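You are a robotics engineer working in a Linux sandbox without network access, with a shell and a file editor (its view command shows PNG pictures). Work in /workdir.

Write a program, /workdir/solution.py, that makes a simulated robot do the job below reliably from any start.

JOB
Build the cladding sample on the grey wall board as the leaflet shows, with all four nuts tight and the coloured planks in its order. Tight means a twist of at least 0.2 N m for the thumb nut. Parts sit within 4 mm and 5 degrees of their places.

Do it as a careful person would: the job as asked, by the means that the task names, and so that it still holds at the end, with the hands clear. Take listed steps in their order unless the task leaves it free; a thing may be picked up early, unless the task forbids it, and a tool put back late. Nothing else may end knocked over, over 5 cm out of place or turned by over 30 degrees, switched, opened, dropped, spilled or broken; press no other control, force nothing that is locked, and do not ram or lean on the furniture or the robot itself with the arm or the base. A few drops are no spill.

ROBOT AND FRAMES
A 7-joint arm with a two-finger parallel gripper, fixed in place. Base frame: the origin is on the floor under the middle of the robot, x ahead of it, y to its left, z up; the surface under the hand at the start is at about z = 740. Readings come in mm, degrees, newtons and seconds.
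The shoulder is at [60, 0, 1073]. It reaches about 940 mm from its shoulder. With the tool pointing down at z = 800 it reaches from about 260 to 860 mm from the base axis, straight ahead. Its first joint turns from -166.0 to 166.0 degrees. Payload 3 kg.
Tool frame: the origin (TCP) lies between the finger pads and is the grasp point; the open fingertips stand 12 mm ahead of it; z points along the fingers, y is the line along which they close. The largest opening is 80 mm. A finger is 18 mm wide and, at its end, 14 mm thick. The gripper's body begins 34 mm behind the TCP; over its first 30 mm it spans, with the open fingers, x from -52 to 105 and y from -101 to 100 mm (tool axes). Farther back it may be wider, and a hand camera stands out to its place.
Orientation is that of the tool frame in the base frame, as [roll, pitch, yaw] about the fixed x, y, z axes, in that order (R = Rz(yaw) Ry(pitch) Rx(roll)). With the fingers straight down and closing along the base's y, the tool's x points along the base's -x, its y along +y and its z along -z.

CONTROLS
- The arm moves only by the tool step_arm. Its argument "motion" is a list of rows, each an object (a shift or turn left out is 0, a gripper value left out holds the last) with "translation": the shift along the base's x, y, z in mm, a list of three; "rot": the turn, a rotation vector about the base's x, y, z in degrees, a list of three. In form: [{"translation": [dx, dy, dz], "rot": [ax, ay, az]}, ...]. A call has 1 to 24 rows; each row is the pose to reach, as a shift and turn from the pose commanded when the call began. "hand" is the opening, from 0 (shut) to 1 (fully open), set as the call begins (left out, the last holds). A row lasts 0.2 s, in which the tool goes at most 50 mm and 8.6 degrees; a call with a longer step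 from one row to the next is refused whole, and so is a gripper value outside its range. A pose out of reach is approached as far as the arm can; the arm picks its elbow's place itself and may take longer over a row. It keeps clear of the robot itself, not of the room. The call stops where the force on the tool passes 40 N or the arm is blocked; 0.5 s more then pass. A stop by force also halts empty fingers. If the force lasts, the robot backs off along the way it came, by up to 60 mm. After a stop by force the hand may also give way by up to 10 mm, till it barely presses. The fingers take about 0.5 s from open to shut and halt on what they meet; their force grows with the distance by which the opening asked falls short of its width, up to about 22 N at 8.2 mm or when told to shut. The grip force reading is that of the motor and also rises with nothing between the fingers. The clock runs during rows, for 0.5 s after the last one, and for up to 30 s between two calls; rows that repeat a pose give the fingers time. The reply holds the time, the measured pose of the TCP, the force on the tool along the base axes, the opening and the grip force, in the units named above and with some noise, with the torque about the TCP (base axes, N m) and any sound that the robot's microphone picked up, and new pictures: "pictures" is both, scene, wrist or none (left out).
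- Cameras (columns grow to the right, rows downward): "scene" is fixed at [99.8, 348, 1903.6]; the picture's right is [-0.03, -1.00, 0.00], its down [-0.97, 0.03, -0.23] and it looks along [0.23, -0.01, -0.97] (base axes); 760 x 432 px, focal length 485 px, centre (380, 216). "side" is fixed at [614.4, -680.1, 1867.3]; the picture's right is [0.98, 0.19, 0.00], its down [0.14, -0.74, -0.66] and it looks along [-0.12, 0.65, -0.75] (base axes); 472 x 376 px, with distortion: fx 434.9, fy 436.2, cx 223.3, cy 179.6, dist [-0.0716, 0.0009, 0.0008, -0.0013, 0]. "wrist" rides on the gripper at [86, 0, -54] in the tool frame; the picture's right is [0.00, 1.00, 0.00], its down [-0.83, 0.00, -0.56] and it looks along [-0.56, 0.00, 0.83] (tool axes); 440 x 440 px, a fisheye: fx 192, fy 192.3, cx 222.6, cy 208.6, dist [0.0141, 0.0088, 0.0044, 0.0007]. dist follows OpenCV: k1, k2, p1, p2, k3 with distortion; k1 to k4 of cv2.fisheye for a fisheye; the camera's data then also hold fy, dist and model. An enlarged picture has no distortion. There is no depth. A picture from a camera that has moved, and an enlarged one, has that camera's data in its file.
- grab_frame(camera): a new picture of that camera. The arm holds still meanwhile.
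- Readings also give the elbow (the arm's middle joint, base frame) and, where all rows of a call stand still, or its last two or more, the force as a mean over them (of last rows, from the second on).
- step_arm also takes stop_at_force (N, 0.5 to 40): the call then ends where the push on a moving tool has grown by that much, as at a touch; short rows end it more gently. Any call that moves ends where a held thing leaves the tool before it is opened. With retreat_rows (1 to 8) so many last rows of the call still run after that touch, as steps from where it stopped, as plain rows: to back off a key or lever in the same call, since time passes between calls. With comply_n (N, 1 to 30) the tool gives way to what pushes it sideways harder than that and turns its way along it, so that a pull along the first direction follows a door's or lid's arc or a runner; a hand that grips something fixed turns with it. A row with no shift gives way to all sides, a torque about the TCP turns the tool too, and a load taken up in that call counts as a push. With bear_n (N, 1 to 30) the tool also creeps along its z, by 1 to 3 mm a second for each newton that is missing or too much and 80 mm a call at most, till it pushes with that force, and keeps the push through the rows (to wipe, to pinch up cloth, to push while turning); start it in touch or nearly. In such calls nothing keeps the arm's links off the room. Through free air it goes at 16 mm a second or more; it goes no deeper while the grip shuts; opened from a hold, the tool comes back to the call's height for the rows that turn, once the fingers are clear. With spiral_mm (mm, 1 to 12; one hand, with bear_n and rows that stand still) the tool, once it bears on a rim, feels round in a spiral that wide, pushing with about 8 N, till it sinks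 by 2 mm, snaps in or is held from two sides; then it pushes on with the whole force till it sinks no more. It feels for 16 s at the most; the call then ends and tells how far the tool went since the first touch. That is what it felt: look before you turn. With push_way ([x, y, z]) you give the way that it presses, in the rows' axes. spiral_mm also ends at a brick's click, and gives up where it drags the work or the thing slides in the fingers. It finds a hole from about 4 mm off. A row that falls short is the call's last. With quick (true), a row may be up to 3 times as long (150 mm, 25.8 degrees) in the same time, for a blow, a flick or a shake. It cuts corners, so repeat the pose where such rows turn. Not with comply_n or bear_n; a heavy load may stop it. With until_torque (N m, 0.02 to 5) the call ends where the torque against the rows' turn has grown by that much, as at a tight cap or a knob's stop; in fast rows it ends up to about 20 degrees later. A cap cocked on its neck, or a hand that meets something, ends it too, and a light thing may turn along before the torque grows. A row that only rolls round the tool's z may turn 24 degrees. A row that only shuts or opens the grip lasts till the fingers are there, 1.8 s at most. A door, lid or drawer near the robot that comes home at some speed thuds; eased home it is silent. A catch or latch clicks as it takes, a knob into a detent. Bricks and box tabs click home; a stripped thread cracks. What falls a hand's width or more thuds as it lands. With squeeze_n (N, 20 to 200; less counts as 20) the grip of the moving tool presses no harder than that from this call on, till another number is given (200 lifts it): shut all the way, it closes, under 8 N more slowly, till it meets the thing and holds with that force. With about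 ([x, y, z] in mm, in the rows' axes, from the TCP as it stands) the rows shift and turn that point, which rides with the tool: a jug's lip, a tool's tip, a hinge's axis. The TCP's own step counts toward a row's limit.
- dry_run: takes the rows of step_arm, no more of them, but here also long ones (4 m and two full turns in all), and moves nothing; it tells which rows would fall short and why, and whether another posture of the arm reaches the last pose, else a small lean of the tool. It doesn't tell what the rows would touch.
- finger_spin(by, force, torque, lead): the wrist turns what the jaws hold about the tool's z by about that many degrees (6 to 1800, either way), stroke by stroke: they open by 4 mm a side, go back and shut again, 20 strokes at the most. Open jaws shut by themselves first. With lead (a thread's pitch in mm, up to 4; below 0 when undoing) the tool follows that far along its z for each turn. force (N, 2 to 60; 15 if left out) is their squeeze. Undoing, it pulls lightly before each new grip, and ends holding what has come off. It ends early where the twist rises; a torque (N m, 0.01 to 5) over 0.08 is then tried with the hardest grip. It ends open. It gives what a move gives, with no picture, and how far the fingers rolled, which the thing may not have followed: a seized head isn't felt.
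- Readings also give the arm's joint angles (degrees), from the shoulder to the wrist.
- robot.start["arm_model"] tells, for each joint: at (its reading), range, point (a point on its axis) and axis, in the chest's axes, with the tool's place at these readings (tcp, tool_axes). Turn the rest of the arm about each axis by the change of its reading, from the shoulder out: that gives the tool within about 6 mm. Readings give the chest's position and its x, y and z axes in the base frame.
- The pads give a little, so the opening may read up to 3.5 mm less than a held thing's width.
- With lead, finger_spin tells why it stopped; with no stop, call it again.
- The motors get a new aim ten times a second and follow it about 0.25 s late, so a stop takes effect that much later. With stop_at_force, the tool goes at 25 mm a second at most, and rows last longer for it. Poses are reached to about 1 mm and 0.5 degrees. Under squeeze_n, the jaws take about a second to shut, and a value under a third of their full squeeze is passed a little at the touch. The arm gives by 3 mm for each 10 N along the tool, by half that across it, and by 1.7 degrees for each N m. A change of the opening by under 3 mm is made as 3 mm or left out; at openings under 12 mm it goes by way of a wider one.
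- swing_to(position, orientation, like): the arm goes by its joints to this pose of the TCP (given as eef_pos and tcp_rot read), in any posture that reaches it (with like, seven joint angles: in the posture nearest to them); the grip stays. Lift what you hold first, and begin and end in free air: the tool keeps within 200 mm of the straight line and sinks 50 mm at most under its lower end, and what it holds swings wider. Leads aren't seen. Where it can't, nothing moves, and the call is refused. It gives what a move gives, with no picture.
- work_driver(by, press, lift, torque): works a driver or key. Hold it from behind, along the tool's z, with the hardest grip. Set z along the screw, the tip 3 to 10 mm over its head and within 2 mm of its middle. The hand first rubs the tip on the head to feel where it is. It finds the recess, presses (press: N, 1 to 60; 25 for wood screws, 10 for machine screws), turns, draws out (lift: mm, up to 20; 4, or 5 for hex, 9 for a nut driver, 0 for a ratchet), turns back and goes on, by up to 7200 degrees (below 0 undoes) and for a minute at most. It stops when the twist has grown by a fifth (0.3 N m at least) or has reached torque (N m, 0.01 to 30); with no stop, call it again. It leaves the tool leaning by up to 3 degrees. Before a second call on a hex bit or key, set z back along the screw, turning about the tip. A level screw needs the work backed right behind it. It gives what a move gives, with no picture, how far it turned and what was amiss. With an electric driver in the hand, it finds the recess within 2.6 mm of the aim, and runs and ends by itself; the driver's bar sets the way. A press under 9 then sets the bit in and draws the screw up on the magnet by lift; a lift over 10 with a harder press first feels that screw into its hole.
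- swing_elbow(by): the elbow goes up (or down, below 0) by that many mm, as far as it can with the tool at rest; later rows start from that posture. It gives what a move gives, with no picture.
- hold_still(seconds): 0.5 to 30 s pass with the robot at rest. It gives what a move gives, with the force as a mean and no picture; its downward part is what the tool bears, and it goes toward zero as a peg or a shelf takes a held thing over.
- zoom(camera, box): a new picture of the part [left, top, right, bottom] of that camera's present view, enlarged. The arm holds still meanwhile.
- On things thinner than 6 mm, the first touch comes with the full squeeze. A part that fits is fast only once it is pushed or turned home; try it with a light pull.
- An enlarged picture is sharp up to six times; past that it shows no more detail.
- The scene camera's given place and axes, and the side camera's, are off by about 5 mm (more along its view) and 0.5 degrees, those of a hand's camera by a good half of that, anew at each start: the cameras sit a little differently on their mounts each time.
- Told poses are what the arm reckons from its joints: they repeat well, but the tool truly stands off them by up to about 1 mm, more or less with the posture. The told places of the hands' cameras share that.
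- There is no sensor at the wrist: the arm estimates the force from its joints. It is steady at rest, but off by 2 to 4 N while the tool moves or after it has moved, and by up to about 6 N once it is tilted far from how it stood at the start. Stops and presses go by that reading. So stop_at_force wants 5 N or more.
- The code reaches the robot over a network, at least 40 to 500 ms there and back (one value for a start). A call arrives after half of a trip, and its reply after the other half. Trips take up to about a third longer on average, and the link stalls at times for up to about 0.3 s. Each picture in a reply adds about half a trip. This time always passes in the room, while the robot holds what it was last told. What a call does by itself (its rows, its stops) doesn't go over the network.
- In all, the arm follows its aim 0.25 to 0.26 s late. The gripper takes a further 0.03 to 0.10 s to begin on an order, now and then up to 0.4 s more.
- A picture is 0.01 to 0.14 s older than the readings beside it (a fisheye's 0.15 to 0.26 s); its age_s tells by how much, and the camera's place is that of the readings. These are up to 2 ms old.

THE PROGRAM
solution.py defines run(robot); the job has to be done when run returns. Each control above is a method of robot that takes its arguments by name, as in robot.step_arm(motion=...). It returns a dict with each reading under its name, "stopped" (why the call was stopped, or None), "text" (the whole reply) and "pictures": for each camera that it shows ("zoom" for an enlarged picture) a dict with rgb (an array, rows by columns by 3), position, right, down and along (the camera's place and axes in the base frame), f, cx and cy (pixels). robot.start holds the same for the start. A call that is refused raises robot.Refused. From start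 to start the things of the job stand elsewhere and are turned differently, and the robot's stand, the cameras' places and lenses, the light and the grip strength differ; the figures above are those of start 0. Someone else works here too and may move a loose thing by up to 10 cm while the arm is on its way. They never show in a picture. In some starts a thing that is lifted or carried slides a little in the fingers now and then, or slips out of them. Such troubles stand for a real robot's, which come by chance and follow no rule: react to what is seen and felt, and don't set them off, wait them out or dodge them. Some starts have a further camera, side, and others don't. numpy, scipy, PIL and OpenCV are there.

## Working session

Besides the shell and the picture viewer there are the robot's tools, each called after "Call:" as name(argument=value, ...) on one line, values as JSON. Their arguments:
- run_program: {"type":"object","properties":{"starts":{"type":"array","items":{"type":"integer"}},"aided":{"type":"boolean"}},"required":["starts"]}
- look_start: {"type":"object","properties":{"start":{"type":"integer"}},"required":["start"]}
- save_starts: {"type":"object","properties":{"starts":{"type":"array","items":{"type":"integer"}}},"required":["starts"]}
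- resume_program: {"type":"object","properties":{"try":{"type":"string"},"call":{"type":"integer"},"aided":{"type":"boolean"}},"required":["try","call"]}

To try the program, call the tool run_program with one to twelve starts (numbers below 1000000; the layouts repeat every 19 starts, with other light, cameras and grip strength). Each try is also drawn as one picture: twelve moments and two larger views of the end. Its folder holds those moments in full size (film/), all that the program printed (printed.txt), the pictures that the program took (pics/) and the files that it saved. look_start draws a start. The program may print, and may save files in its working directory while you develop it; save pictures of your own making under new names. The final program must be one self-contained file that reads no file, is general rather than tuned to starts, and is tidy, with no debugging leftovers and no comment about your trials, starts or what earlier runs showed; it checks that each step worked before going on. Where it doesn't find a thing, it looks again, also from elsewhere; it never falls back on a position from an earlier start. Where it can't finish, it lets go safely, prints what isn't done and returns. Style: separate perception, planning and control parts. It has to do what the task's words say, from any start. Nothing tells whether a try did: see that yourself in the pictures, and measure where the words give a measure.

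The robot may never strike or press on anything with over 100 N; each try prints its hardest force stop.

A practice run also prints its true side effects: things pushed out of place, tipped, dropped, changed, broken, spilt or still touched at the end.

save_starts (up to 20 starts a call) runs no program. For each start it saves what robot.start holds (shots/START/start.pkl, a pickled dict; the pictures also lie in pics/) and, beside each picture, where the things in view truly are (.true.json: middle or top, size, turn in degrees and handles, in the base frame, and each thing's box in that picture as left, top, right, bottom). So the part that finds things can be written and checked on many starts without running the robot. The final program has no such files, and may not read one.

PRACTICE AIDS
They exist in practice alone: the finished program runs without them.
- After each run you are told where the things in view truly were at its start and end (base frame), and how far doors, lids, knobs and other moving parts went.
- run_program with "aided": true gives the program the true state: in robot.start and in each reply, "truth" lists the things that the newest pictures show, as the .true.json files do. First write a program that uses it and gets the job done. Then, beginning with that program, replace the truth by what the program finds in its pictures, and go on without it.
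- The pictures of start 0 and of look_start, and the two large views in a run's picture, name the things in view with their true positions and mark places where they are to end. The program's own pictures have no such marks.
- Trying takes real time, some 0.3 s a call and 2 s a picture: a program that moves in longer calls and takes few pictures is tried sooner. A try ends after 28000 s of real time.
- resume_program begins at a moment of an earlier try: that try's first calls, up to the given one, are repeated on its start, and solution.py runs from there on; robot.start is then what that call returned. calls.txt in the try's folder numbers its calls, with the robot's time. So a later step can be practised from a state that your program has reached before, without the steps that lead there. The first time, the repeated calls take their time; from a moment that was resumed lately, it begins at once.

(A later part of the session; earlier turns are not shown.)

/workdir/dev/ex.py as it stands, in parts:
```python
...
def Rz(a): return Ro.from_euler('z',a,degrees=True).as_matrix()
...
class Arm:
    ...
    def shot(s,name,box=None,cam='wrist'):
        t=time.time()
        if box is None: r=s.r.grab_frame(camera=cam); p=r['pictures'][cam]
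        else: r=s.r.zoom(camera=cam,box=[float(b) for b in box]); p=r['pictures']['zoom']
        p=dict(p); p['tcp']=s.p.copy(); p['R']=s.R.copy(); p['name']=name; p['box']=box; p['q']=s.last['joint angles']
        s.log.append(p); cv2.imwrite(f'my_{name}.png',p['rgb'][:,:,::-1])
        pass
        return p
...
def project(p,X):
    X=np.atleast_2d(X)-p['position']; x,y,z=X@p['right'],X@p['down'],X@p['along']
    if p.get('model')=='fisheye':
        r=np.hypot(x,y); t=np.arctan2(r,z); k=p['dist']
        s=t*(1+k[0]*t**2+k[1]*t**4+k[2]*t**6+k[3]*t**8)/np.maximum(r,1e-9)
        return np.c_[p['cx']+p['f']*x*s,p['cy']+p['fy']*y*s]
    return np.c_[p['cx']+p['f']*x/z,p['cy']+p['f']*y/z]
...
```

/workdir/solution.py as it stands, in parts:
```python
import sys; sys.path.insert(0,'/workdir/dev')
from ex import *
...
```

View /workdir/pics/a.png

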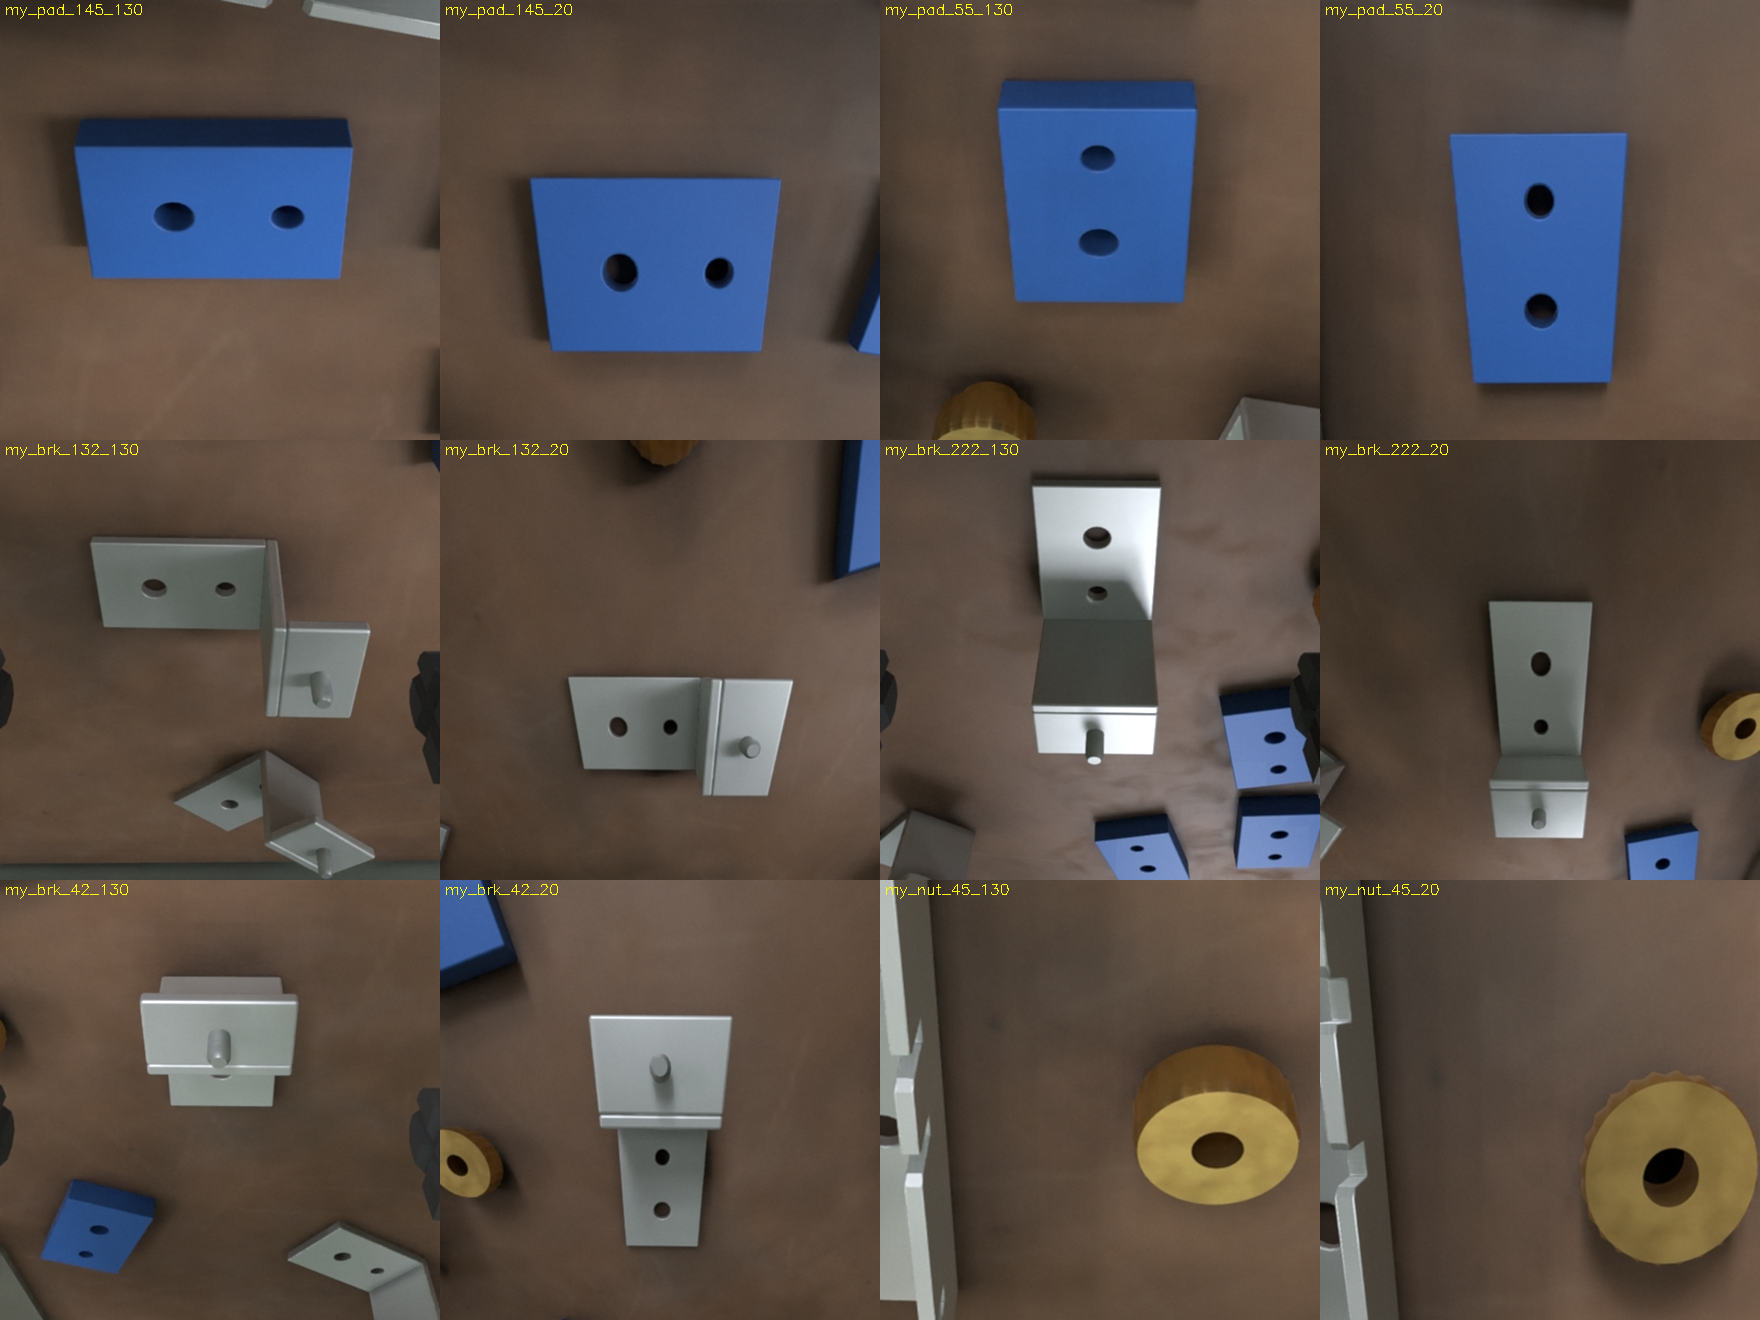

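View /workdir/pics/b.png

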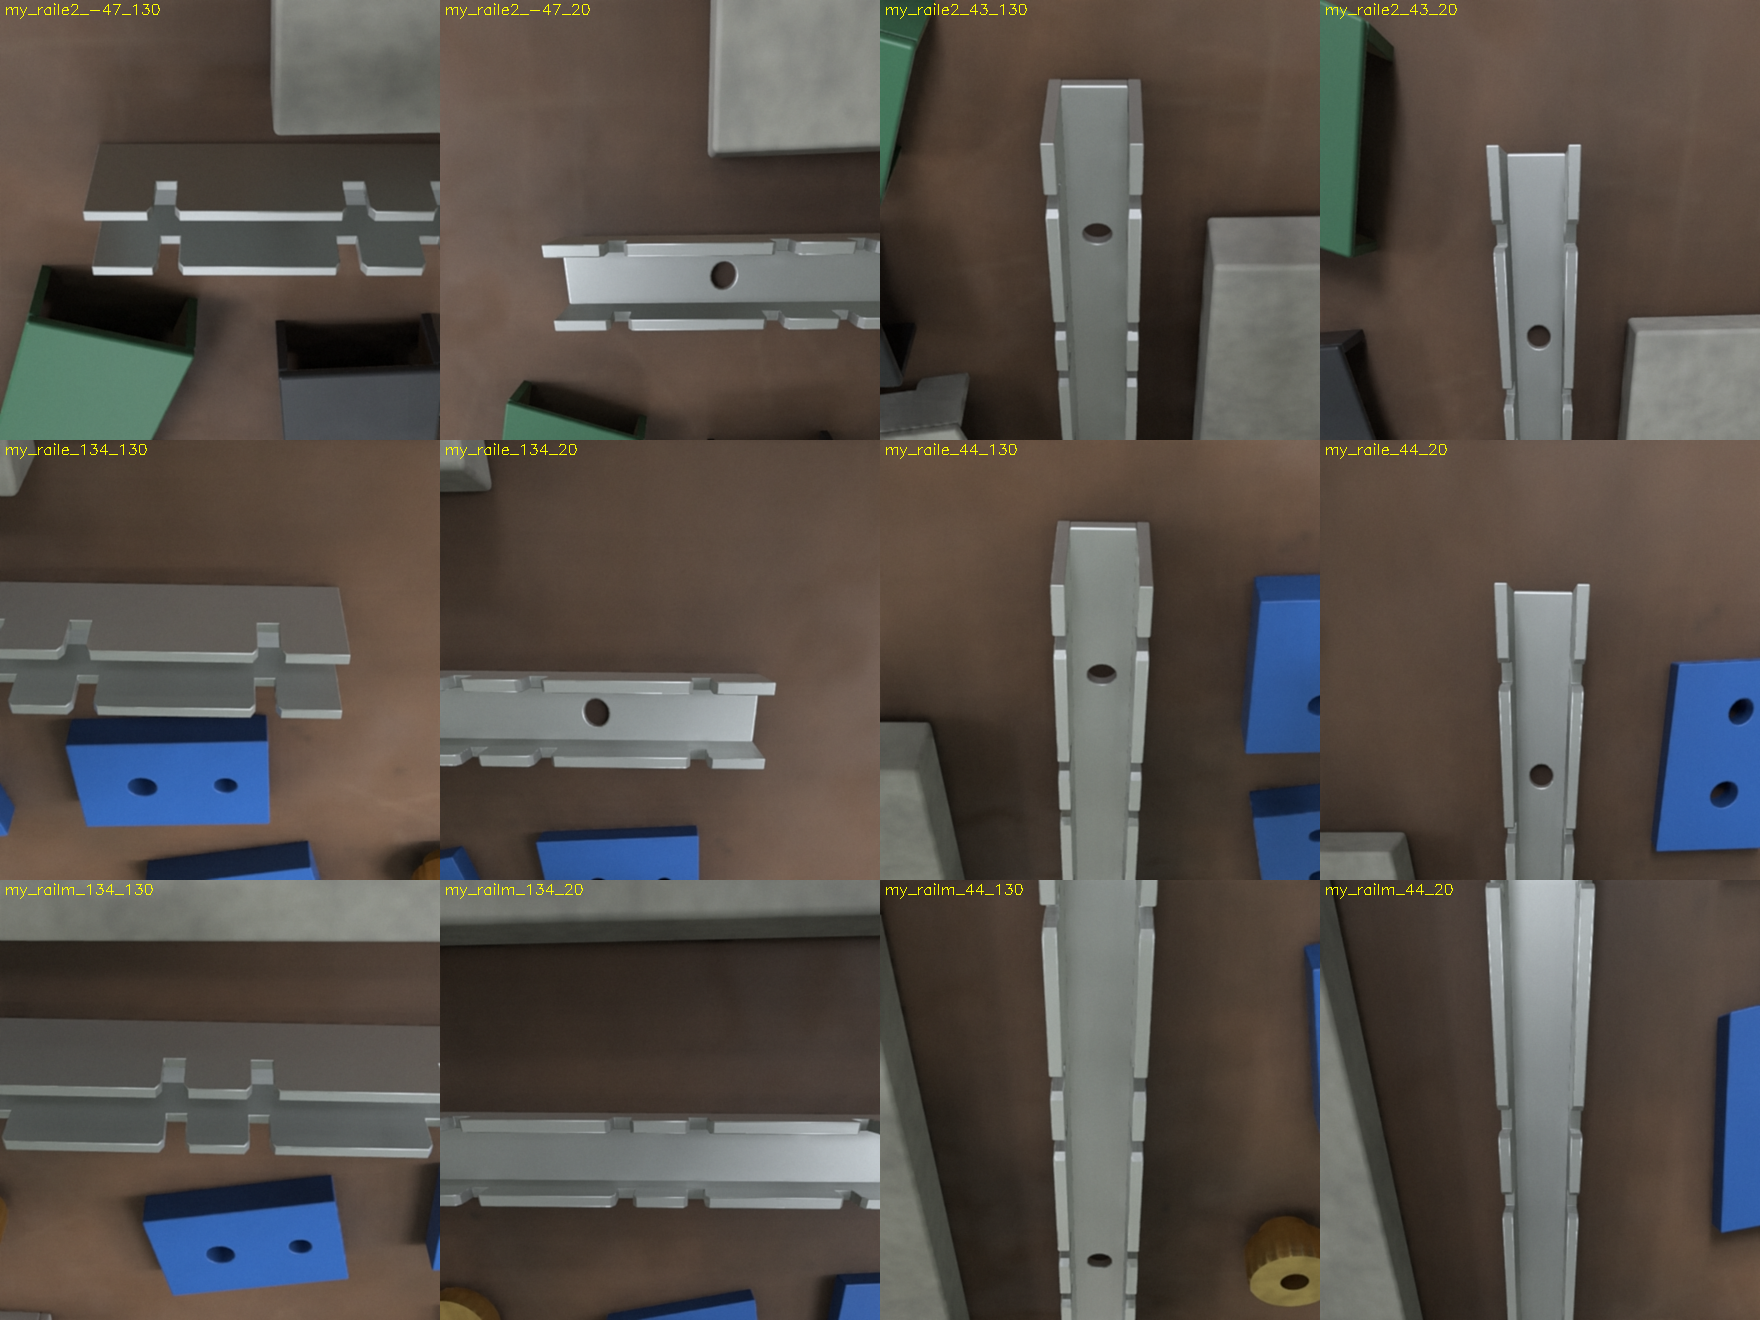

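View /workdir/pics/c.png

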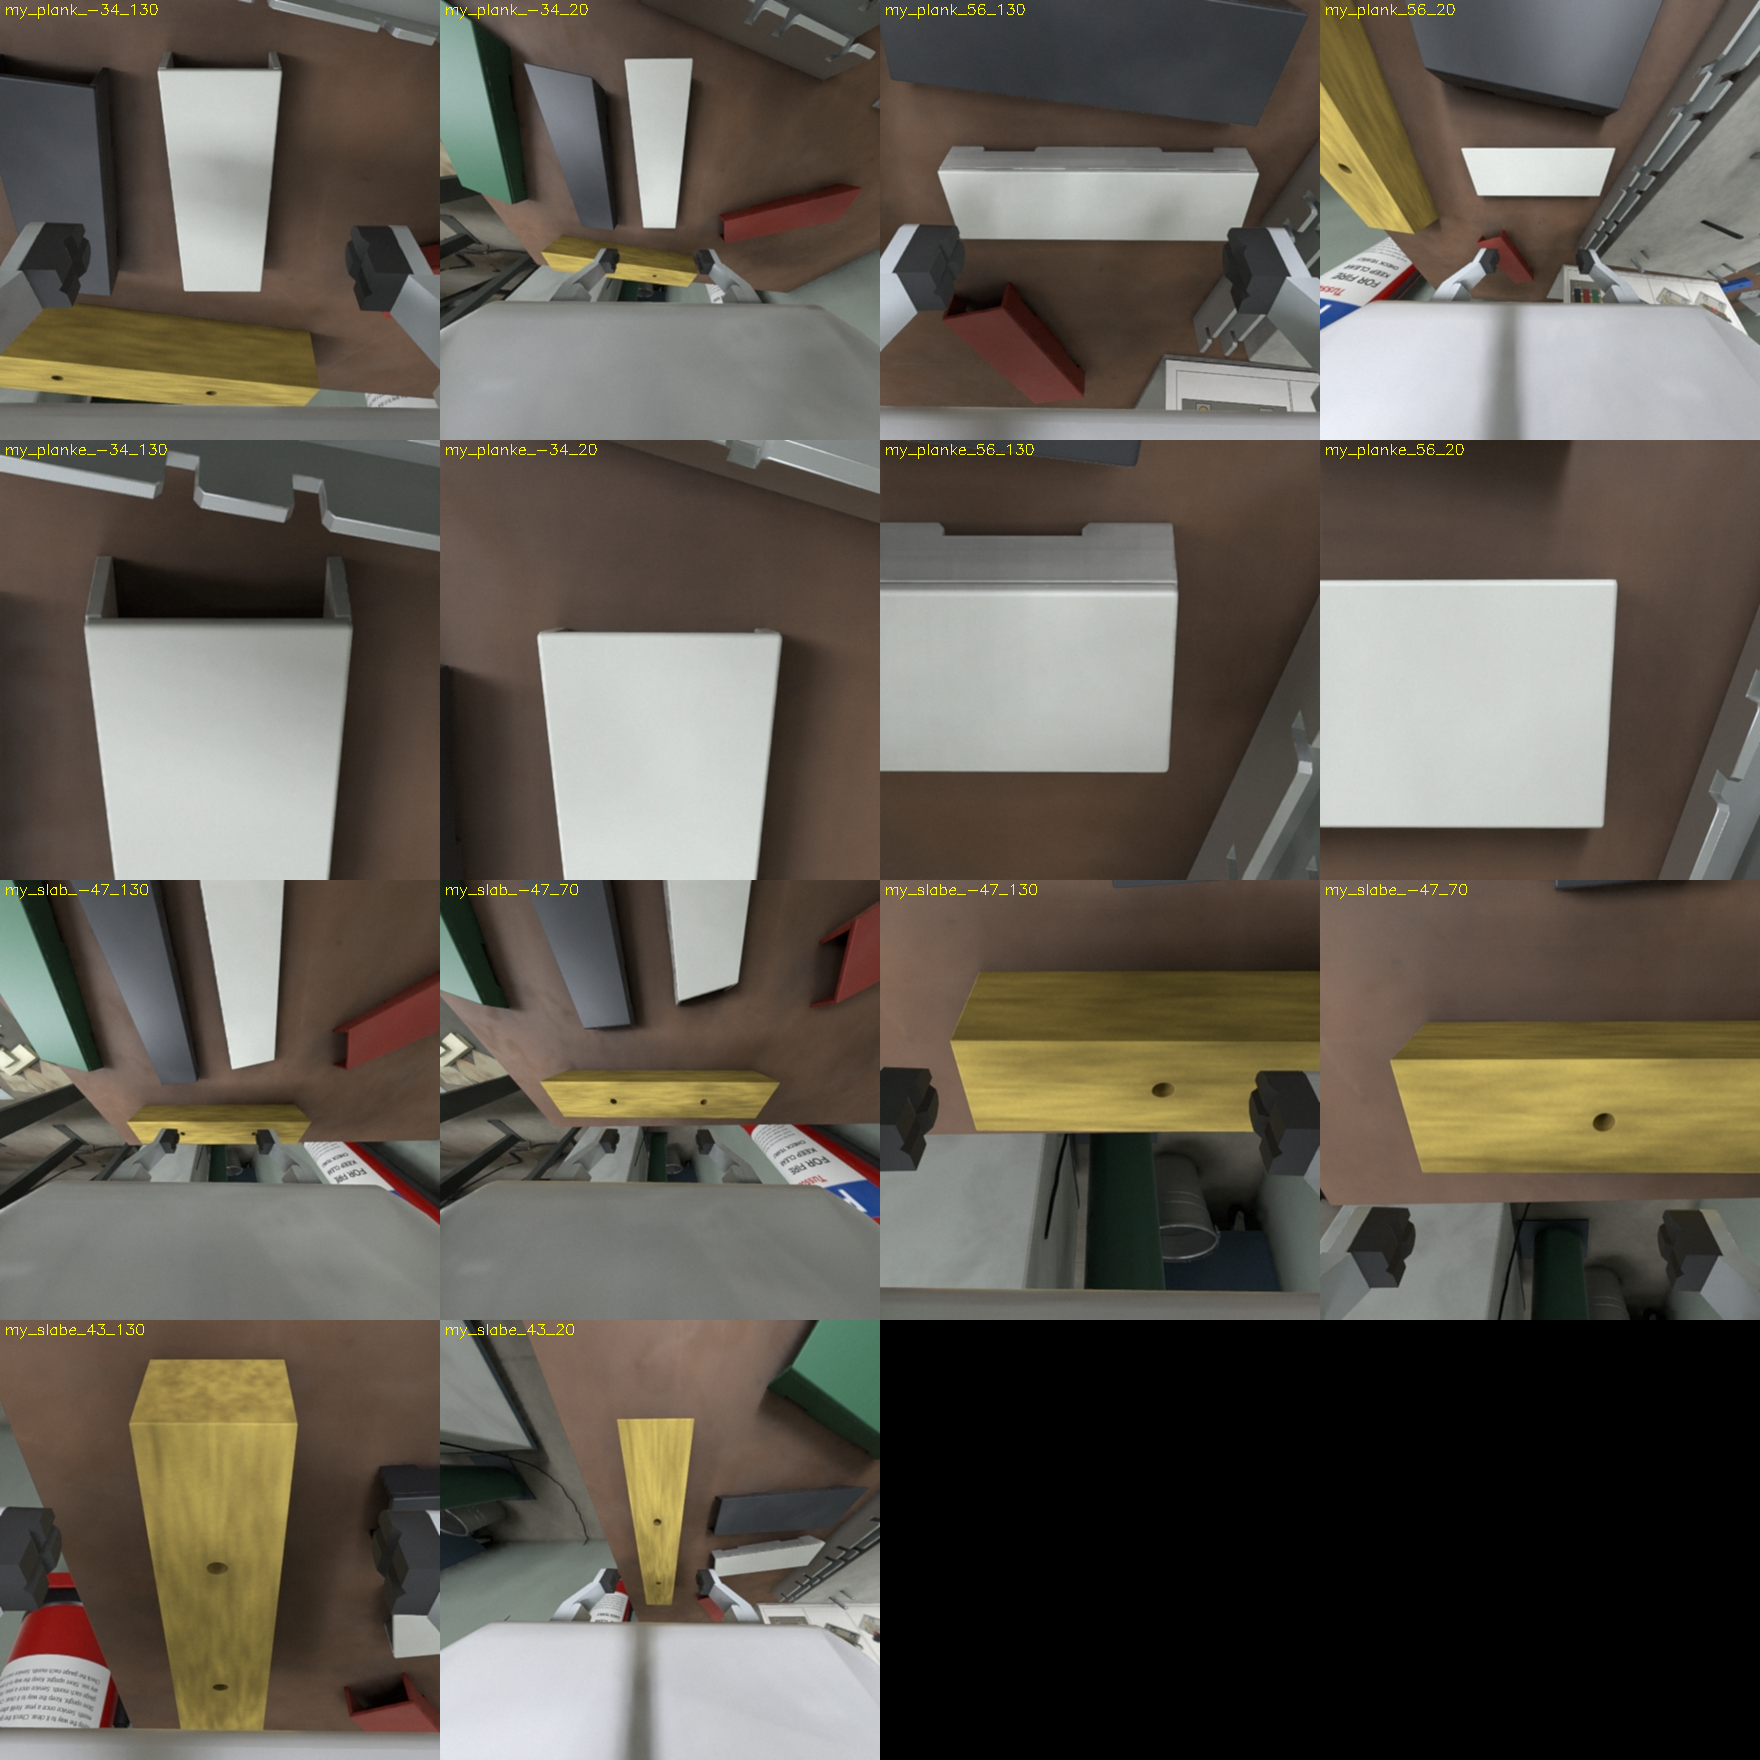

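View /workdir/pics/d.png

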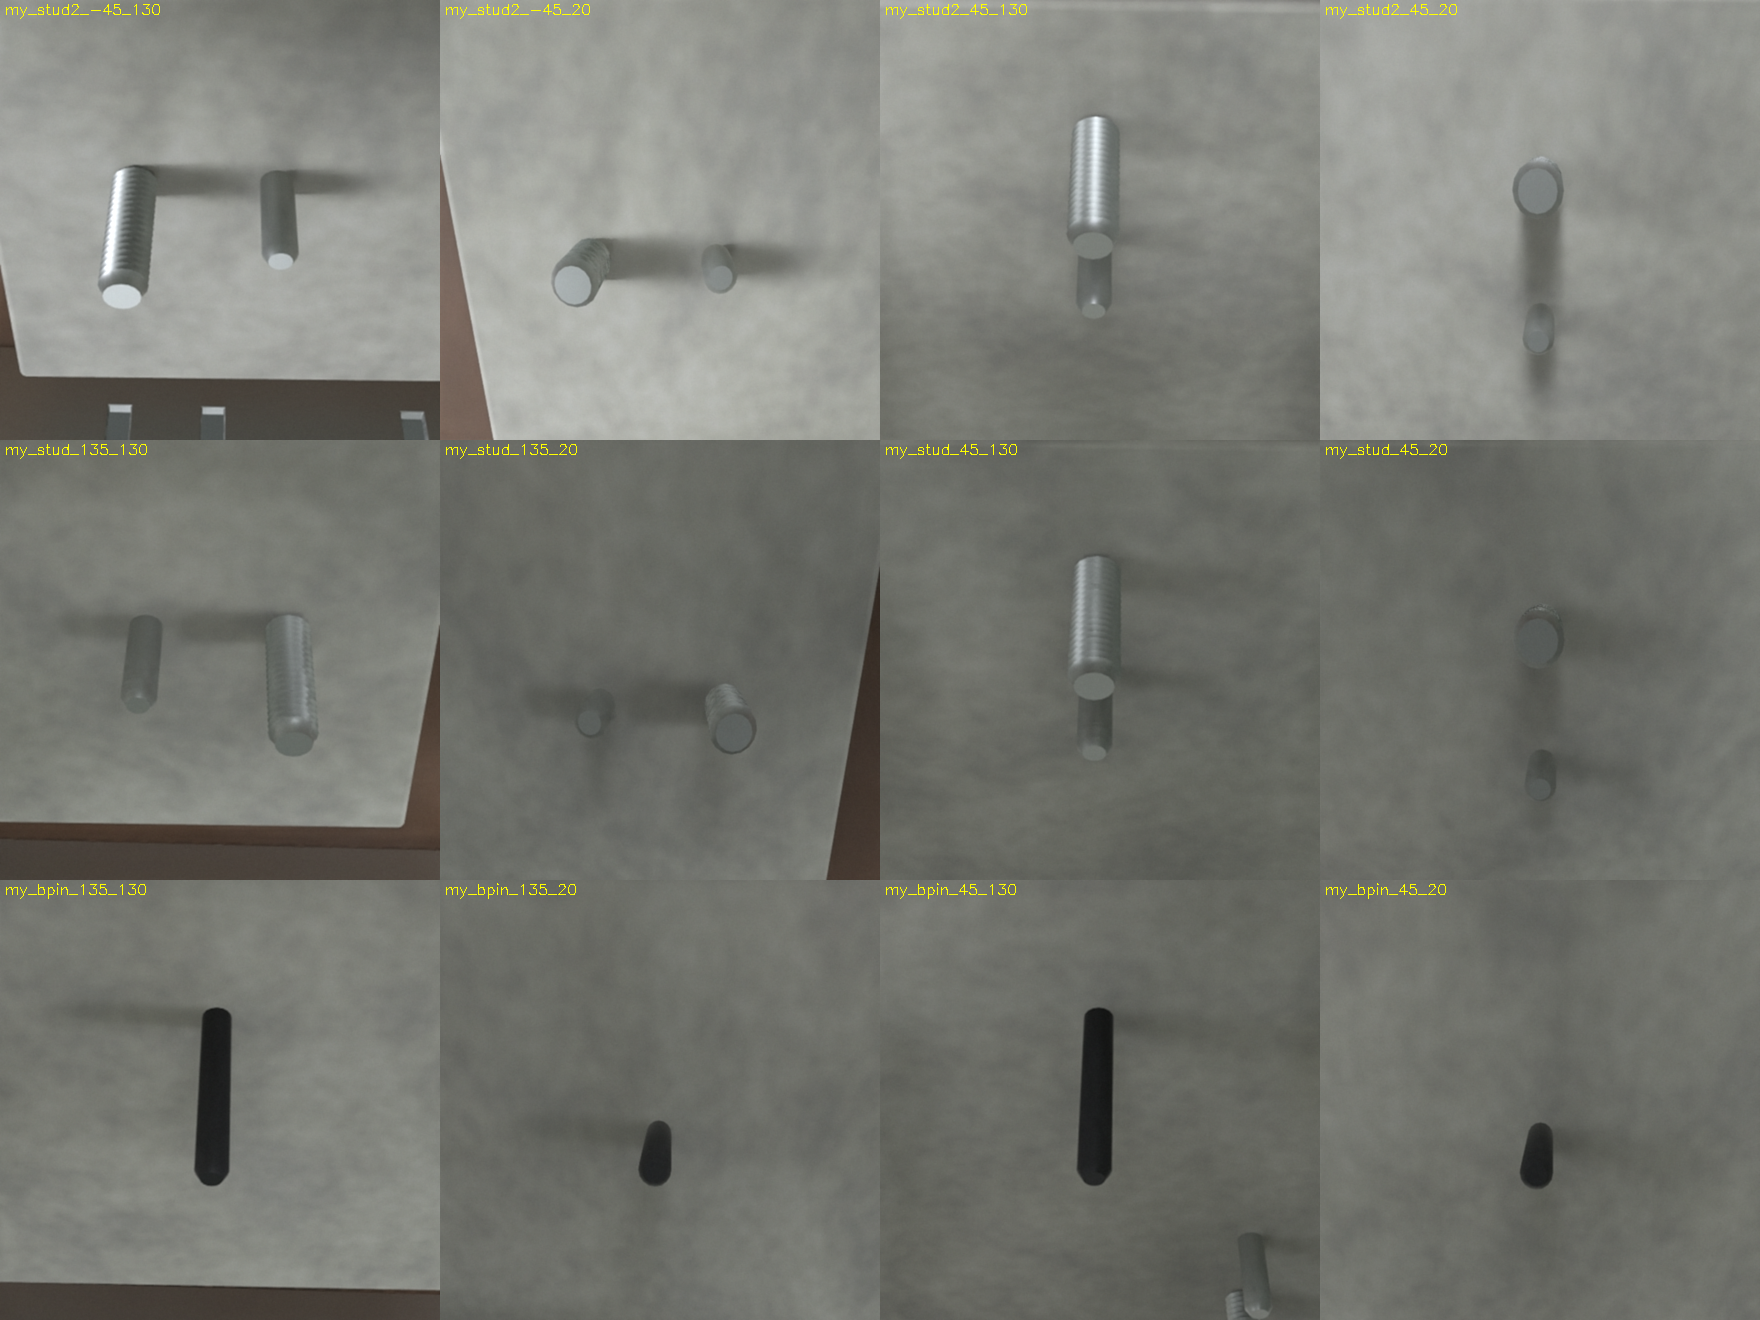

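```bash
cd /workdir; cat > dev/ortho0.py <<'EOF'
import sys; sys.path.insert(0,'/workdir/dev')
from ex import *; from layouts import truth
ims=[]
for i in range(19):
    s=pickle.load(open(f'shots/{i}/start.pkl','rb')); p=s['pictures']['scene']
    m=s['arm_model']; print(i,m['point'][0],m['point'][1],m['range'][6],m['range'][3], np.round(np.linalg.norm(np.array(m['point'][3])-m['point'][1]),1))
    u,v=np.meshgrid(np.arange(-700,700,2.5),np.arange(1150,100,-2.5))
    yaw=-45 if i!=18 else -90
    X=np.stack([u,v,u*0+740],-1).reshape(-1,3)@Rz(yaw).T+[60,0,0]
    q=project(p,X).reshape(*u.shape,2).astype(np.float32)
    im=cv2.remap(p['rgb'],q[...,0],q[...,1],cv2.INTER_LINEAR)
    cv2.circle(im,(280,460),320,(255,255,0),1)
    cv2.putText(im,str(i),(10,30),0,1,(255,255,0),2); ims.append(im)
ims.append(im*0)
cv2.imwrite('pics/a.png',np.vstack([np.hstack(ims[j:j+3]) for j in range(0,9,3)])[:,:,::-1])
cv2.imwrite('pics/b.png',np.vstack([np.hstack(ims[j:j+3]) for j in range(10,19,3)])[:,:,::-1])
EOF
python3 dev/ortho0.py
```

```text
0 [60.0, 0.0, 0.0] [60.0, 0.0, 0.0] [-209.0, 119.0] [6.0, 174.0] 326.6
1 [60.0, 0.0, 0.0] [60.0, 0.0, 0.0] [-209.0, 119.0] [6.0, 174.0] 326.6
2 [60.0, 0.0, 0.0] [60.0, 0.0, 0.0] [-209.0, 119.0] [6.0, 174.0] 326.6
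3 [60.0, 0.0, 0.0] [60.0, 0.0, 0.0] [-209.0, 119.0] [6.0, 174.0] 326.5
4 [60.0, 0.0, 0.0] [60.0, 0.0, 0.0] [-209.0, 119.0] [6.0, 174.0] 326.6
5 [60.0, 0.0, 0.0] [60.0, 0.0, 0.0] [-209.0, 119.0] [6.0, 174.0] 326.5
6 [60.0, 0.0, 0.0] [60.0, 0.0, 0.0] [-209.0, 119.0] [6.0, 174.0] 326.6
7 [60.0, 0.0, 0.0] [60.0, 0.0, 0.0] [-209.0, 119.0] [6.0, 174.0] 326.6
8 [60.0, 0.0, 0.0] [60.0, 0.0, 0.0] [-209.0, 119.0] [6.0, 174.0] 326.6
9 [60.0, 0.0, 0.0] [60.0, 0.0, 0.0] [-209.0, 119.0] [6.0, 174.0] 326.6
10 [60.0, 0.0, 0.0] [60.0, 0.0, 0.0] [-209.0, 119.0] [6.0, 174.0] 326.6
11 [60.0, 0.0, 0.0] [60.0, 0.0, 0.0] [-209.0, 119.0] [6.0, 174.0] 326.6
12 [60.0, 0.0, 0.0] [60.0, 0.0, 0.0] [-209.0, 119.0] [6.0, 174.0] 326.6
13 [60.0, 0.0, 0.0] [60.0, 0.0, 0.0] [-209.0, 119.0] [6.0, 174.0] 326.7
14 [60.0, 0.0, 0.0] [60.0, 0.0, 0.0] [-209.0, 119.0] [6.0, 174.0] 326.6
15 [60.0, 0.0, 0.0] [60.0, 0.0, 0.0] [-209.0, 119.0] [6.0, 174.0] 326.6
16 [60.0, 0.0, 0.0] [60.0, 0.0, 0.0] [-209.0, 119.0] [6.0, 174.0] 326.6
17 [60.0, 0.0, 0.0] [60.0, 0.0, 0.0] [-209.0, 119.0] [6.0, 174.0] 326.5
18 [60.0, 0.0, 0.0] [60.0, 0.0, 0.0] [-209.0, 119.0] [6.0, 174.0] 326.6
```

View /workdir/pics/a.png

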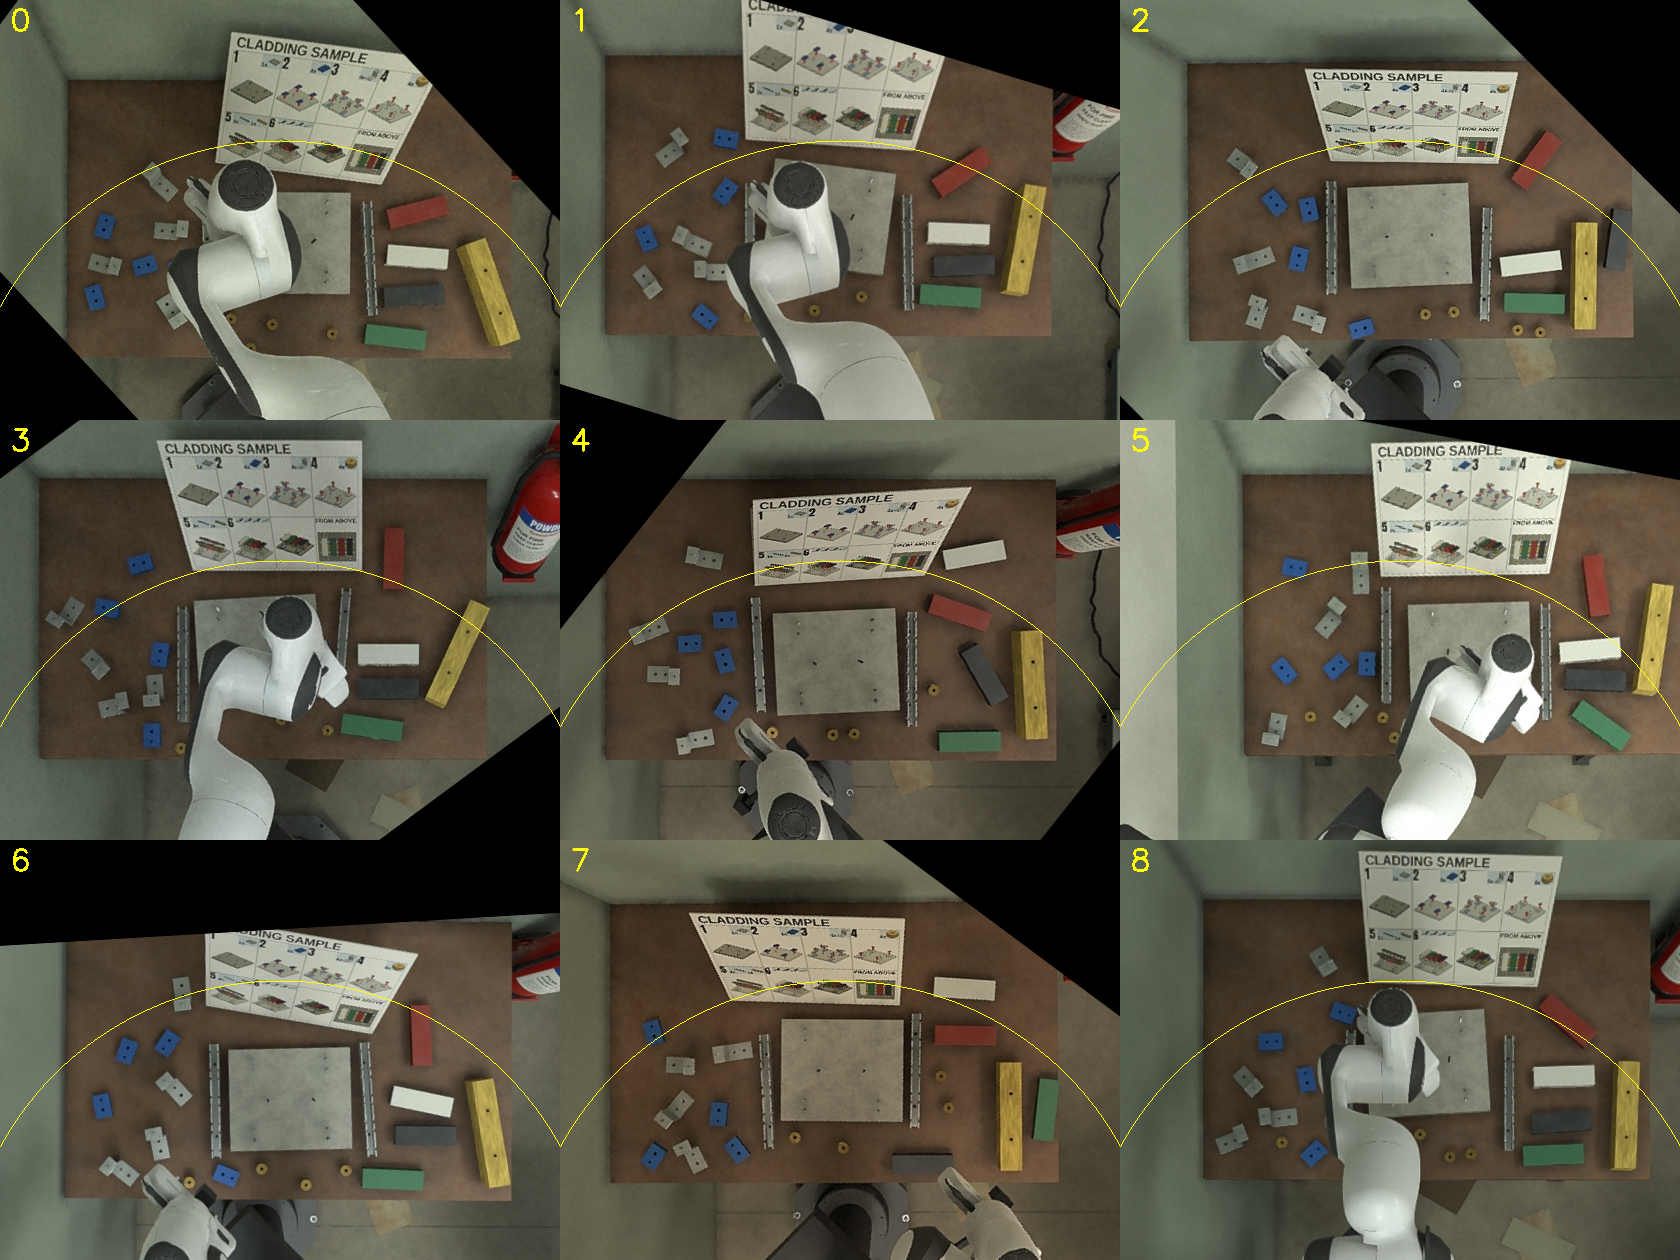

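```bash
cd /workdir; cat > dev/meas.py <<'EOF'
import sys; sys.path.insert(0,'/workdir/dev')
from ex import *
from scipy.ndimage import map_coordinates
from scipy.optimize import least_squares
def T(p=(0,0,0),R=np.eye(3)):
    M=np.eye(4); M[:3,:3]=R; M[:3,3]=p; return M
def tw(v): return T(v[:3],Ro.from_rotvec(v[3:],degrees=True).as_matrix())
def flat(x,y,z,a): return T((x,y,z),Rz(a))
def camT(p): 
    R=np.c_[p['right'],p['down'],p['along']]; U,_,V=np.linalg.svd(R); return T(p['position'],U@V)
def proj(p,C,X):
    Y=(X-C[:3,3])@C[:3,:3]; z=np.maximum(Y[:,2],1e-3)
    return np.c_[p['cx']-.5+p['f']*Y[:,0]/z,p['cy']-.5+p['f']*Y[:,1]/z]
def app(M,X): return X@M[:3,:3].T+M[:3,3]
def seg(a,b,n,m=.06):
    a=np.array(a,float);b=np.array(b,float); t=np.linspace(m,1-m,n)[:,None]
    return a+(b-a)*t, np.tile((b-a)/np.linalg.norm(b-a),(n,1))
def rect(x0,x1,y0,y1,z,n=20,sides=(0,1,2,3)):
    c=[(x0,y0,z),(x1,y0,z),(x1,y1,z),(x0,y1,z)]
    return [seg(c[i],c[(i+1)%4],n) for i in sides]
def circ(x,y,z,r,n=24):
    a=np.arange(n)*2*np.pi/n
    return [(np.c_[x+r*np.cos(a),y+r*np.sin(a),np.full(n,z)],np.c_[-np.sin(a),np.cos(a),0*a])]
def cyl(x,y,z0,z1,r,eye,n=8):
    d=eye[:2]-[x,y]; L=np.linalg.norm(d); d/=L; c=min(r/L,1); s=np.sqrt(1-c*c); o=[]
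    for k in(1,-1):
        q=np.array([x,y])+r*(c*d+k*s*np.array([-d[1],d[0]])); o.append(seg([*q,z0],[*q,z1],n,0))
    return o
def cat(L): return np.vstack([l[0] for l in L]),np.vstack([l[1] for l in L])
def match(p,C,X,Tn,w):
    if 'f32' not in p: p['f32']=cv2.GaussianBlur(p['rgb'].astype(np.float32),(0,0),.7)
    u=proj(p,C,X); t=proj(p,C,X+.05*Tn)-u; t/=np.linalg.norm(t,axis=1)[:,None]+1e-9; n=np.c_[-t[:,1],t[:,0]]
    s=np.arange(-w-1,w+1.01,.5); ok=(u>w+3).all(1)&(u<437-w).all(1)&(((X-C[:3,3])@C[:3,2])>10)
    pr=0
    for k in(-1.5,0,1.5):
        q=(u[:,None]+n[:,None]*s[None,:,None]+t[:,None]*k).astype(np.float32); q=np.clip(q,0,439)
        pr=pr+np.stack([map_coordinates(p['f32'][...,c],[q[...,1],q[...,0]],order=1) for c in range(3)],-1)/3
    g=np.linalg.norm(pr[:,2:]-pr[:,:-2],axis=2); s=s[1:-1]
    i=np.argmax(g[:,1:-1],1)+1; r=np.arange(len(g)); a,b,c=g[r,i-1],g[r,i],g[r,i+1]
    ok&=(b>=a)&(b>=c)&(b>2.5)
    d=s[i]+.5*np.clip(.5*(a-c)/np.minimum(a-2*b+c,-1e-6),-1,1)
    return u+n*d[:,None],n,ok*np.minimum(1,b/10)
def fit(views,fn,x0,ws=(12,6,4,3,3),prior=None):
    """fn(x,view)->(C,X,T)"""
    x=np.array(x0,float)
    for w in ws:
        M=[match(v,*fn(x,v),w) for v in views]
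        def res(x):
            o=[]
            for v,(m,n,k) in zip(views,M):
                C,X,_=fn(x,v); o.append((np.clip(((proj(v,C,X)-m)*n).sum(1),-50,50)*k)[k>0])
            if prior is not None: o.append((x-x0)/prior*.3)
            return np.concatenate(o)
        x=least_squares(res,x,loss='cauchy',f_scale=max(.5,w/5),x_scale=1).x
    r=res(x); print('n',len(r),'mad',np.median(abs(r)).round(3))
    return x
def draw(views,fn,x,out,sc=2,cols=2):
    ims=[]
    for v in views:
        C,X,_=fn(x,v); im=cv2.resize(v['rgb'],None,fx=sc,fy=sc,interpolation=cv2.INTER_CUBIC)
        for q in proj(v,C,X):
            if abs(q).max()<1000: cv2.circle(im,tuple(np.round(((q+.5)*sc-.5)*16).astype(int)),14,(255,0,0),-1,cv2.LINE_AA,4)
        cv2.putText(im,v['name'],(4,14),0,.5,(255,255,0),1); ims.append(im)
    while len(ims)%cols: ims.append(ims[0]*0)
    cv2.imwrite(out,np.vstack([np.hstack(ims[i:i+cols]) for i in range(0,len(ims),cols)])[:,:,::-1])
L={p['name']:p for p in pickle.load(open('/workdir/runs/007_start16/log.pkl','rb'))}
for p in L.values(): p['C']=camT(p)
np.set_printoptions(precision=2,suppress=True,linewidth=200)
EOF
cat > dev/m1.py <<'EOF'
from meas import *
V=[L[f'calz{k}'] for k in range(6)]
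for v in V: print(v['f'],v['box'],v['tcp'])
def fn(x,v):
    C=v['C']@tw(x[:6]); B=flat(*x[6:10]); eye=app(np.linalg.inv(B),C[:3,3])
    X,Tn=cat(rect(-150,150,-125,125,0,30)+cyl(x[10],0,8,36,3,eye)+cyl(-x[10],0,8,36,3,eye))
    return C,app(B,X),Tn@B[:3,:3].T
x=fit(V,fn,[0,0,0,0,0,0,517,349,752,-45,55],ws=(8,5,3,2,2),prior=np.array([3,3,3,.4,.4,.4,10,10,10,5,5]))
print(x); draw(V,fn,x,'/workdir/pics/a.png',1.4,3)
EOF
cd dev; time python3 m1.py
```

```text
278.3 [113.  64. 330. 282.] [502.5 334.9 940. ]
148.1 [ 82.   7. 314. 239.] [460.6 363.  940. ]
102.6 [102.   0. 339. 216.] [461.  292.3 940.1]
149.0 [ 79.   6. 312. 238.] [459.8 362.4 940.1]
312.9 [163.  98. 362. 298.] [516.8 264.5 940. ]
102.6 [128.   4. 362. 238.] [531.4 292.4 939.6]
n 882 mad 0.133
[  2.79   0.94  -3.34   0.35  -0.4   -0.43 517.34 349.9  760.25 -45.33  55.09]
real	0m1.605s
user	0m2.231s
sys	0m0.205s
```

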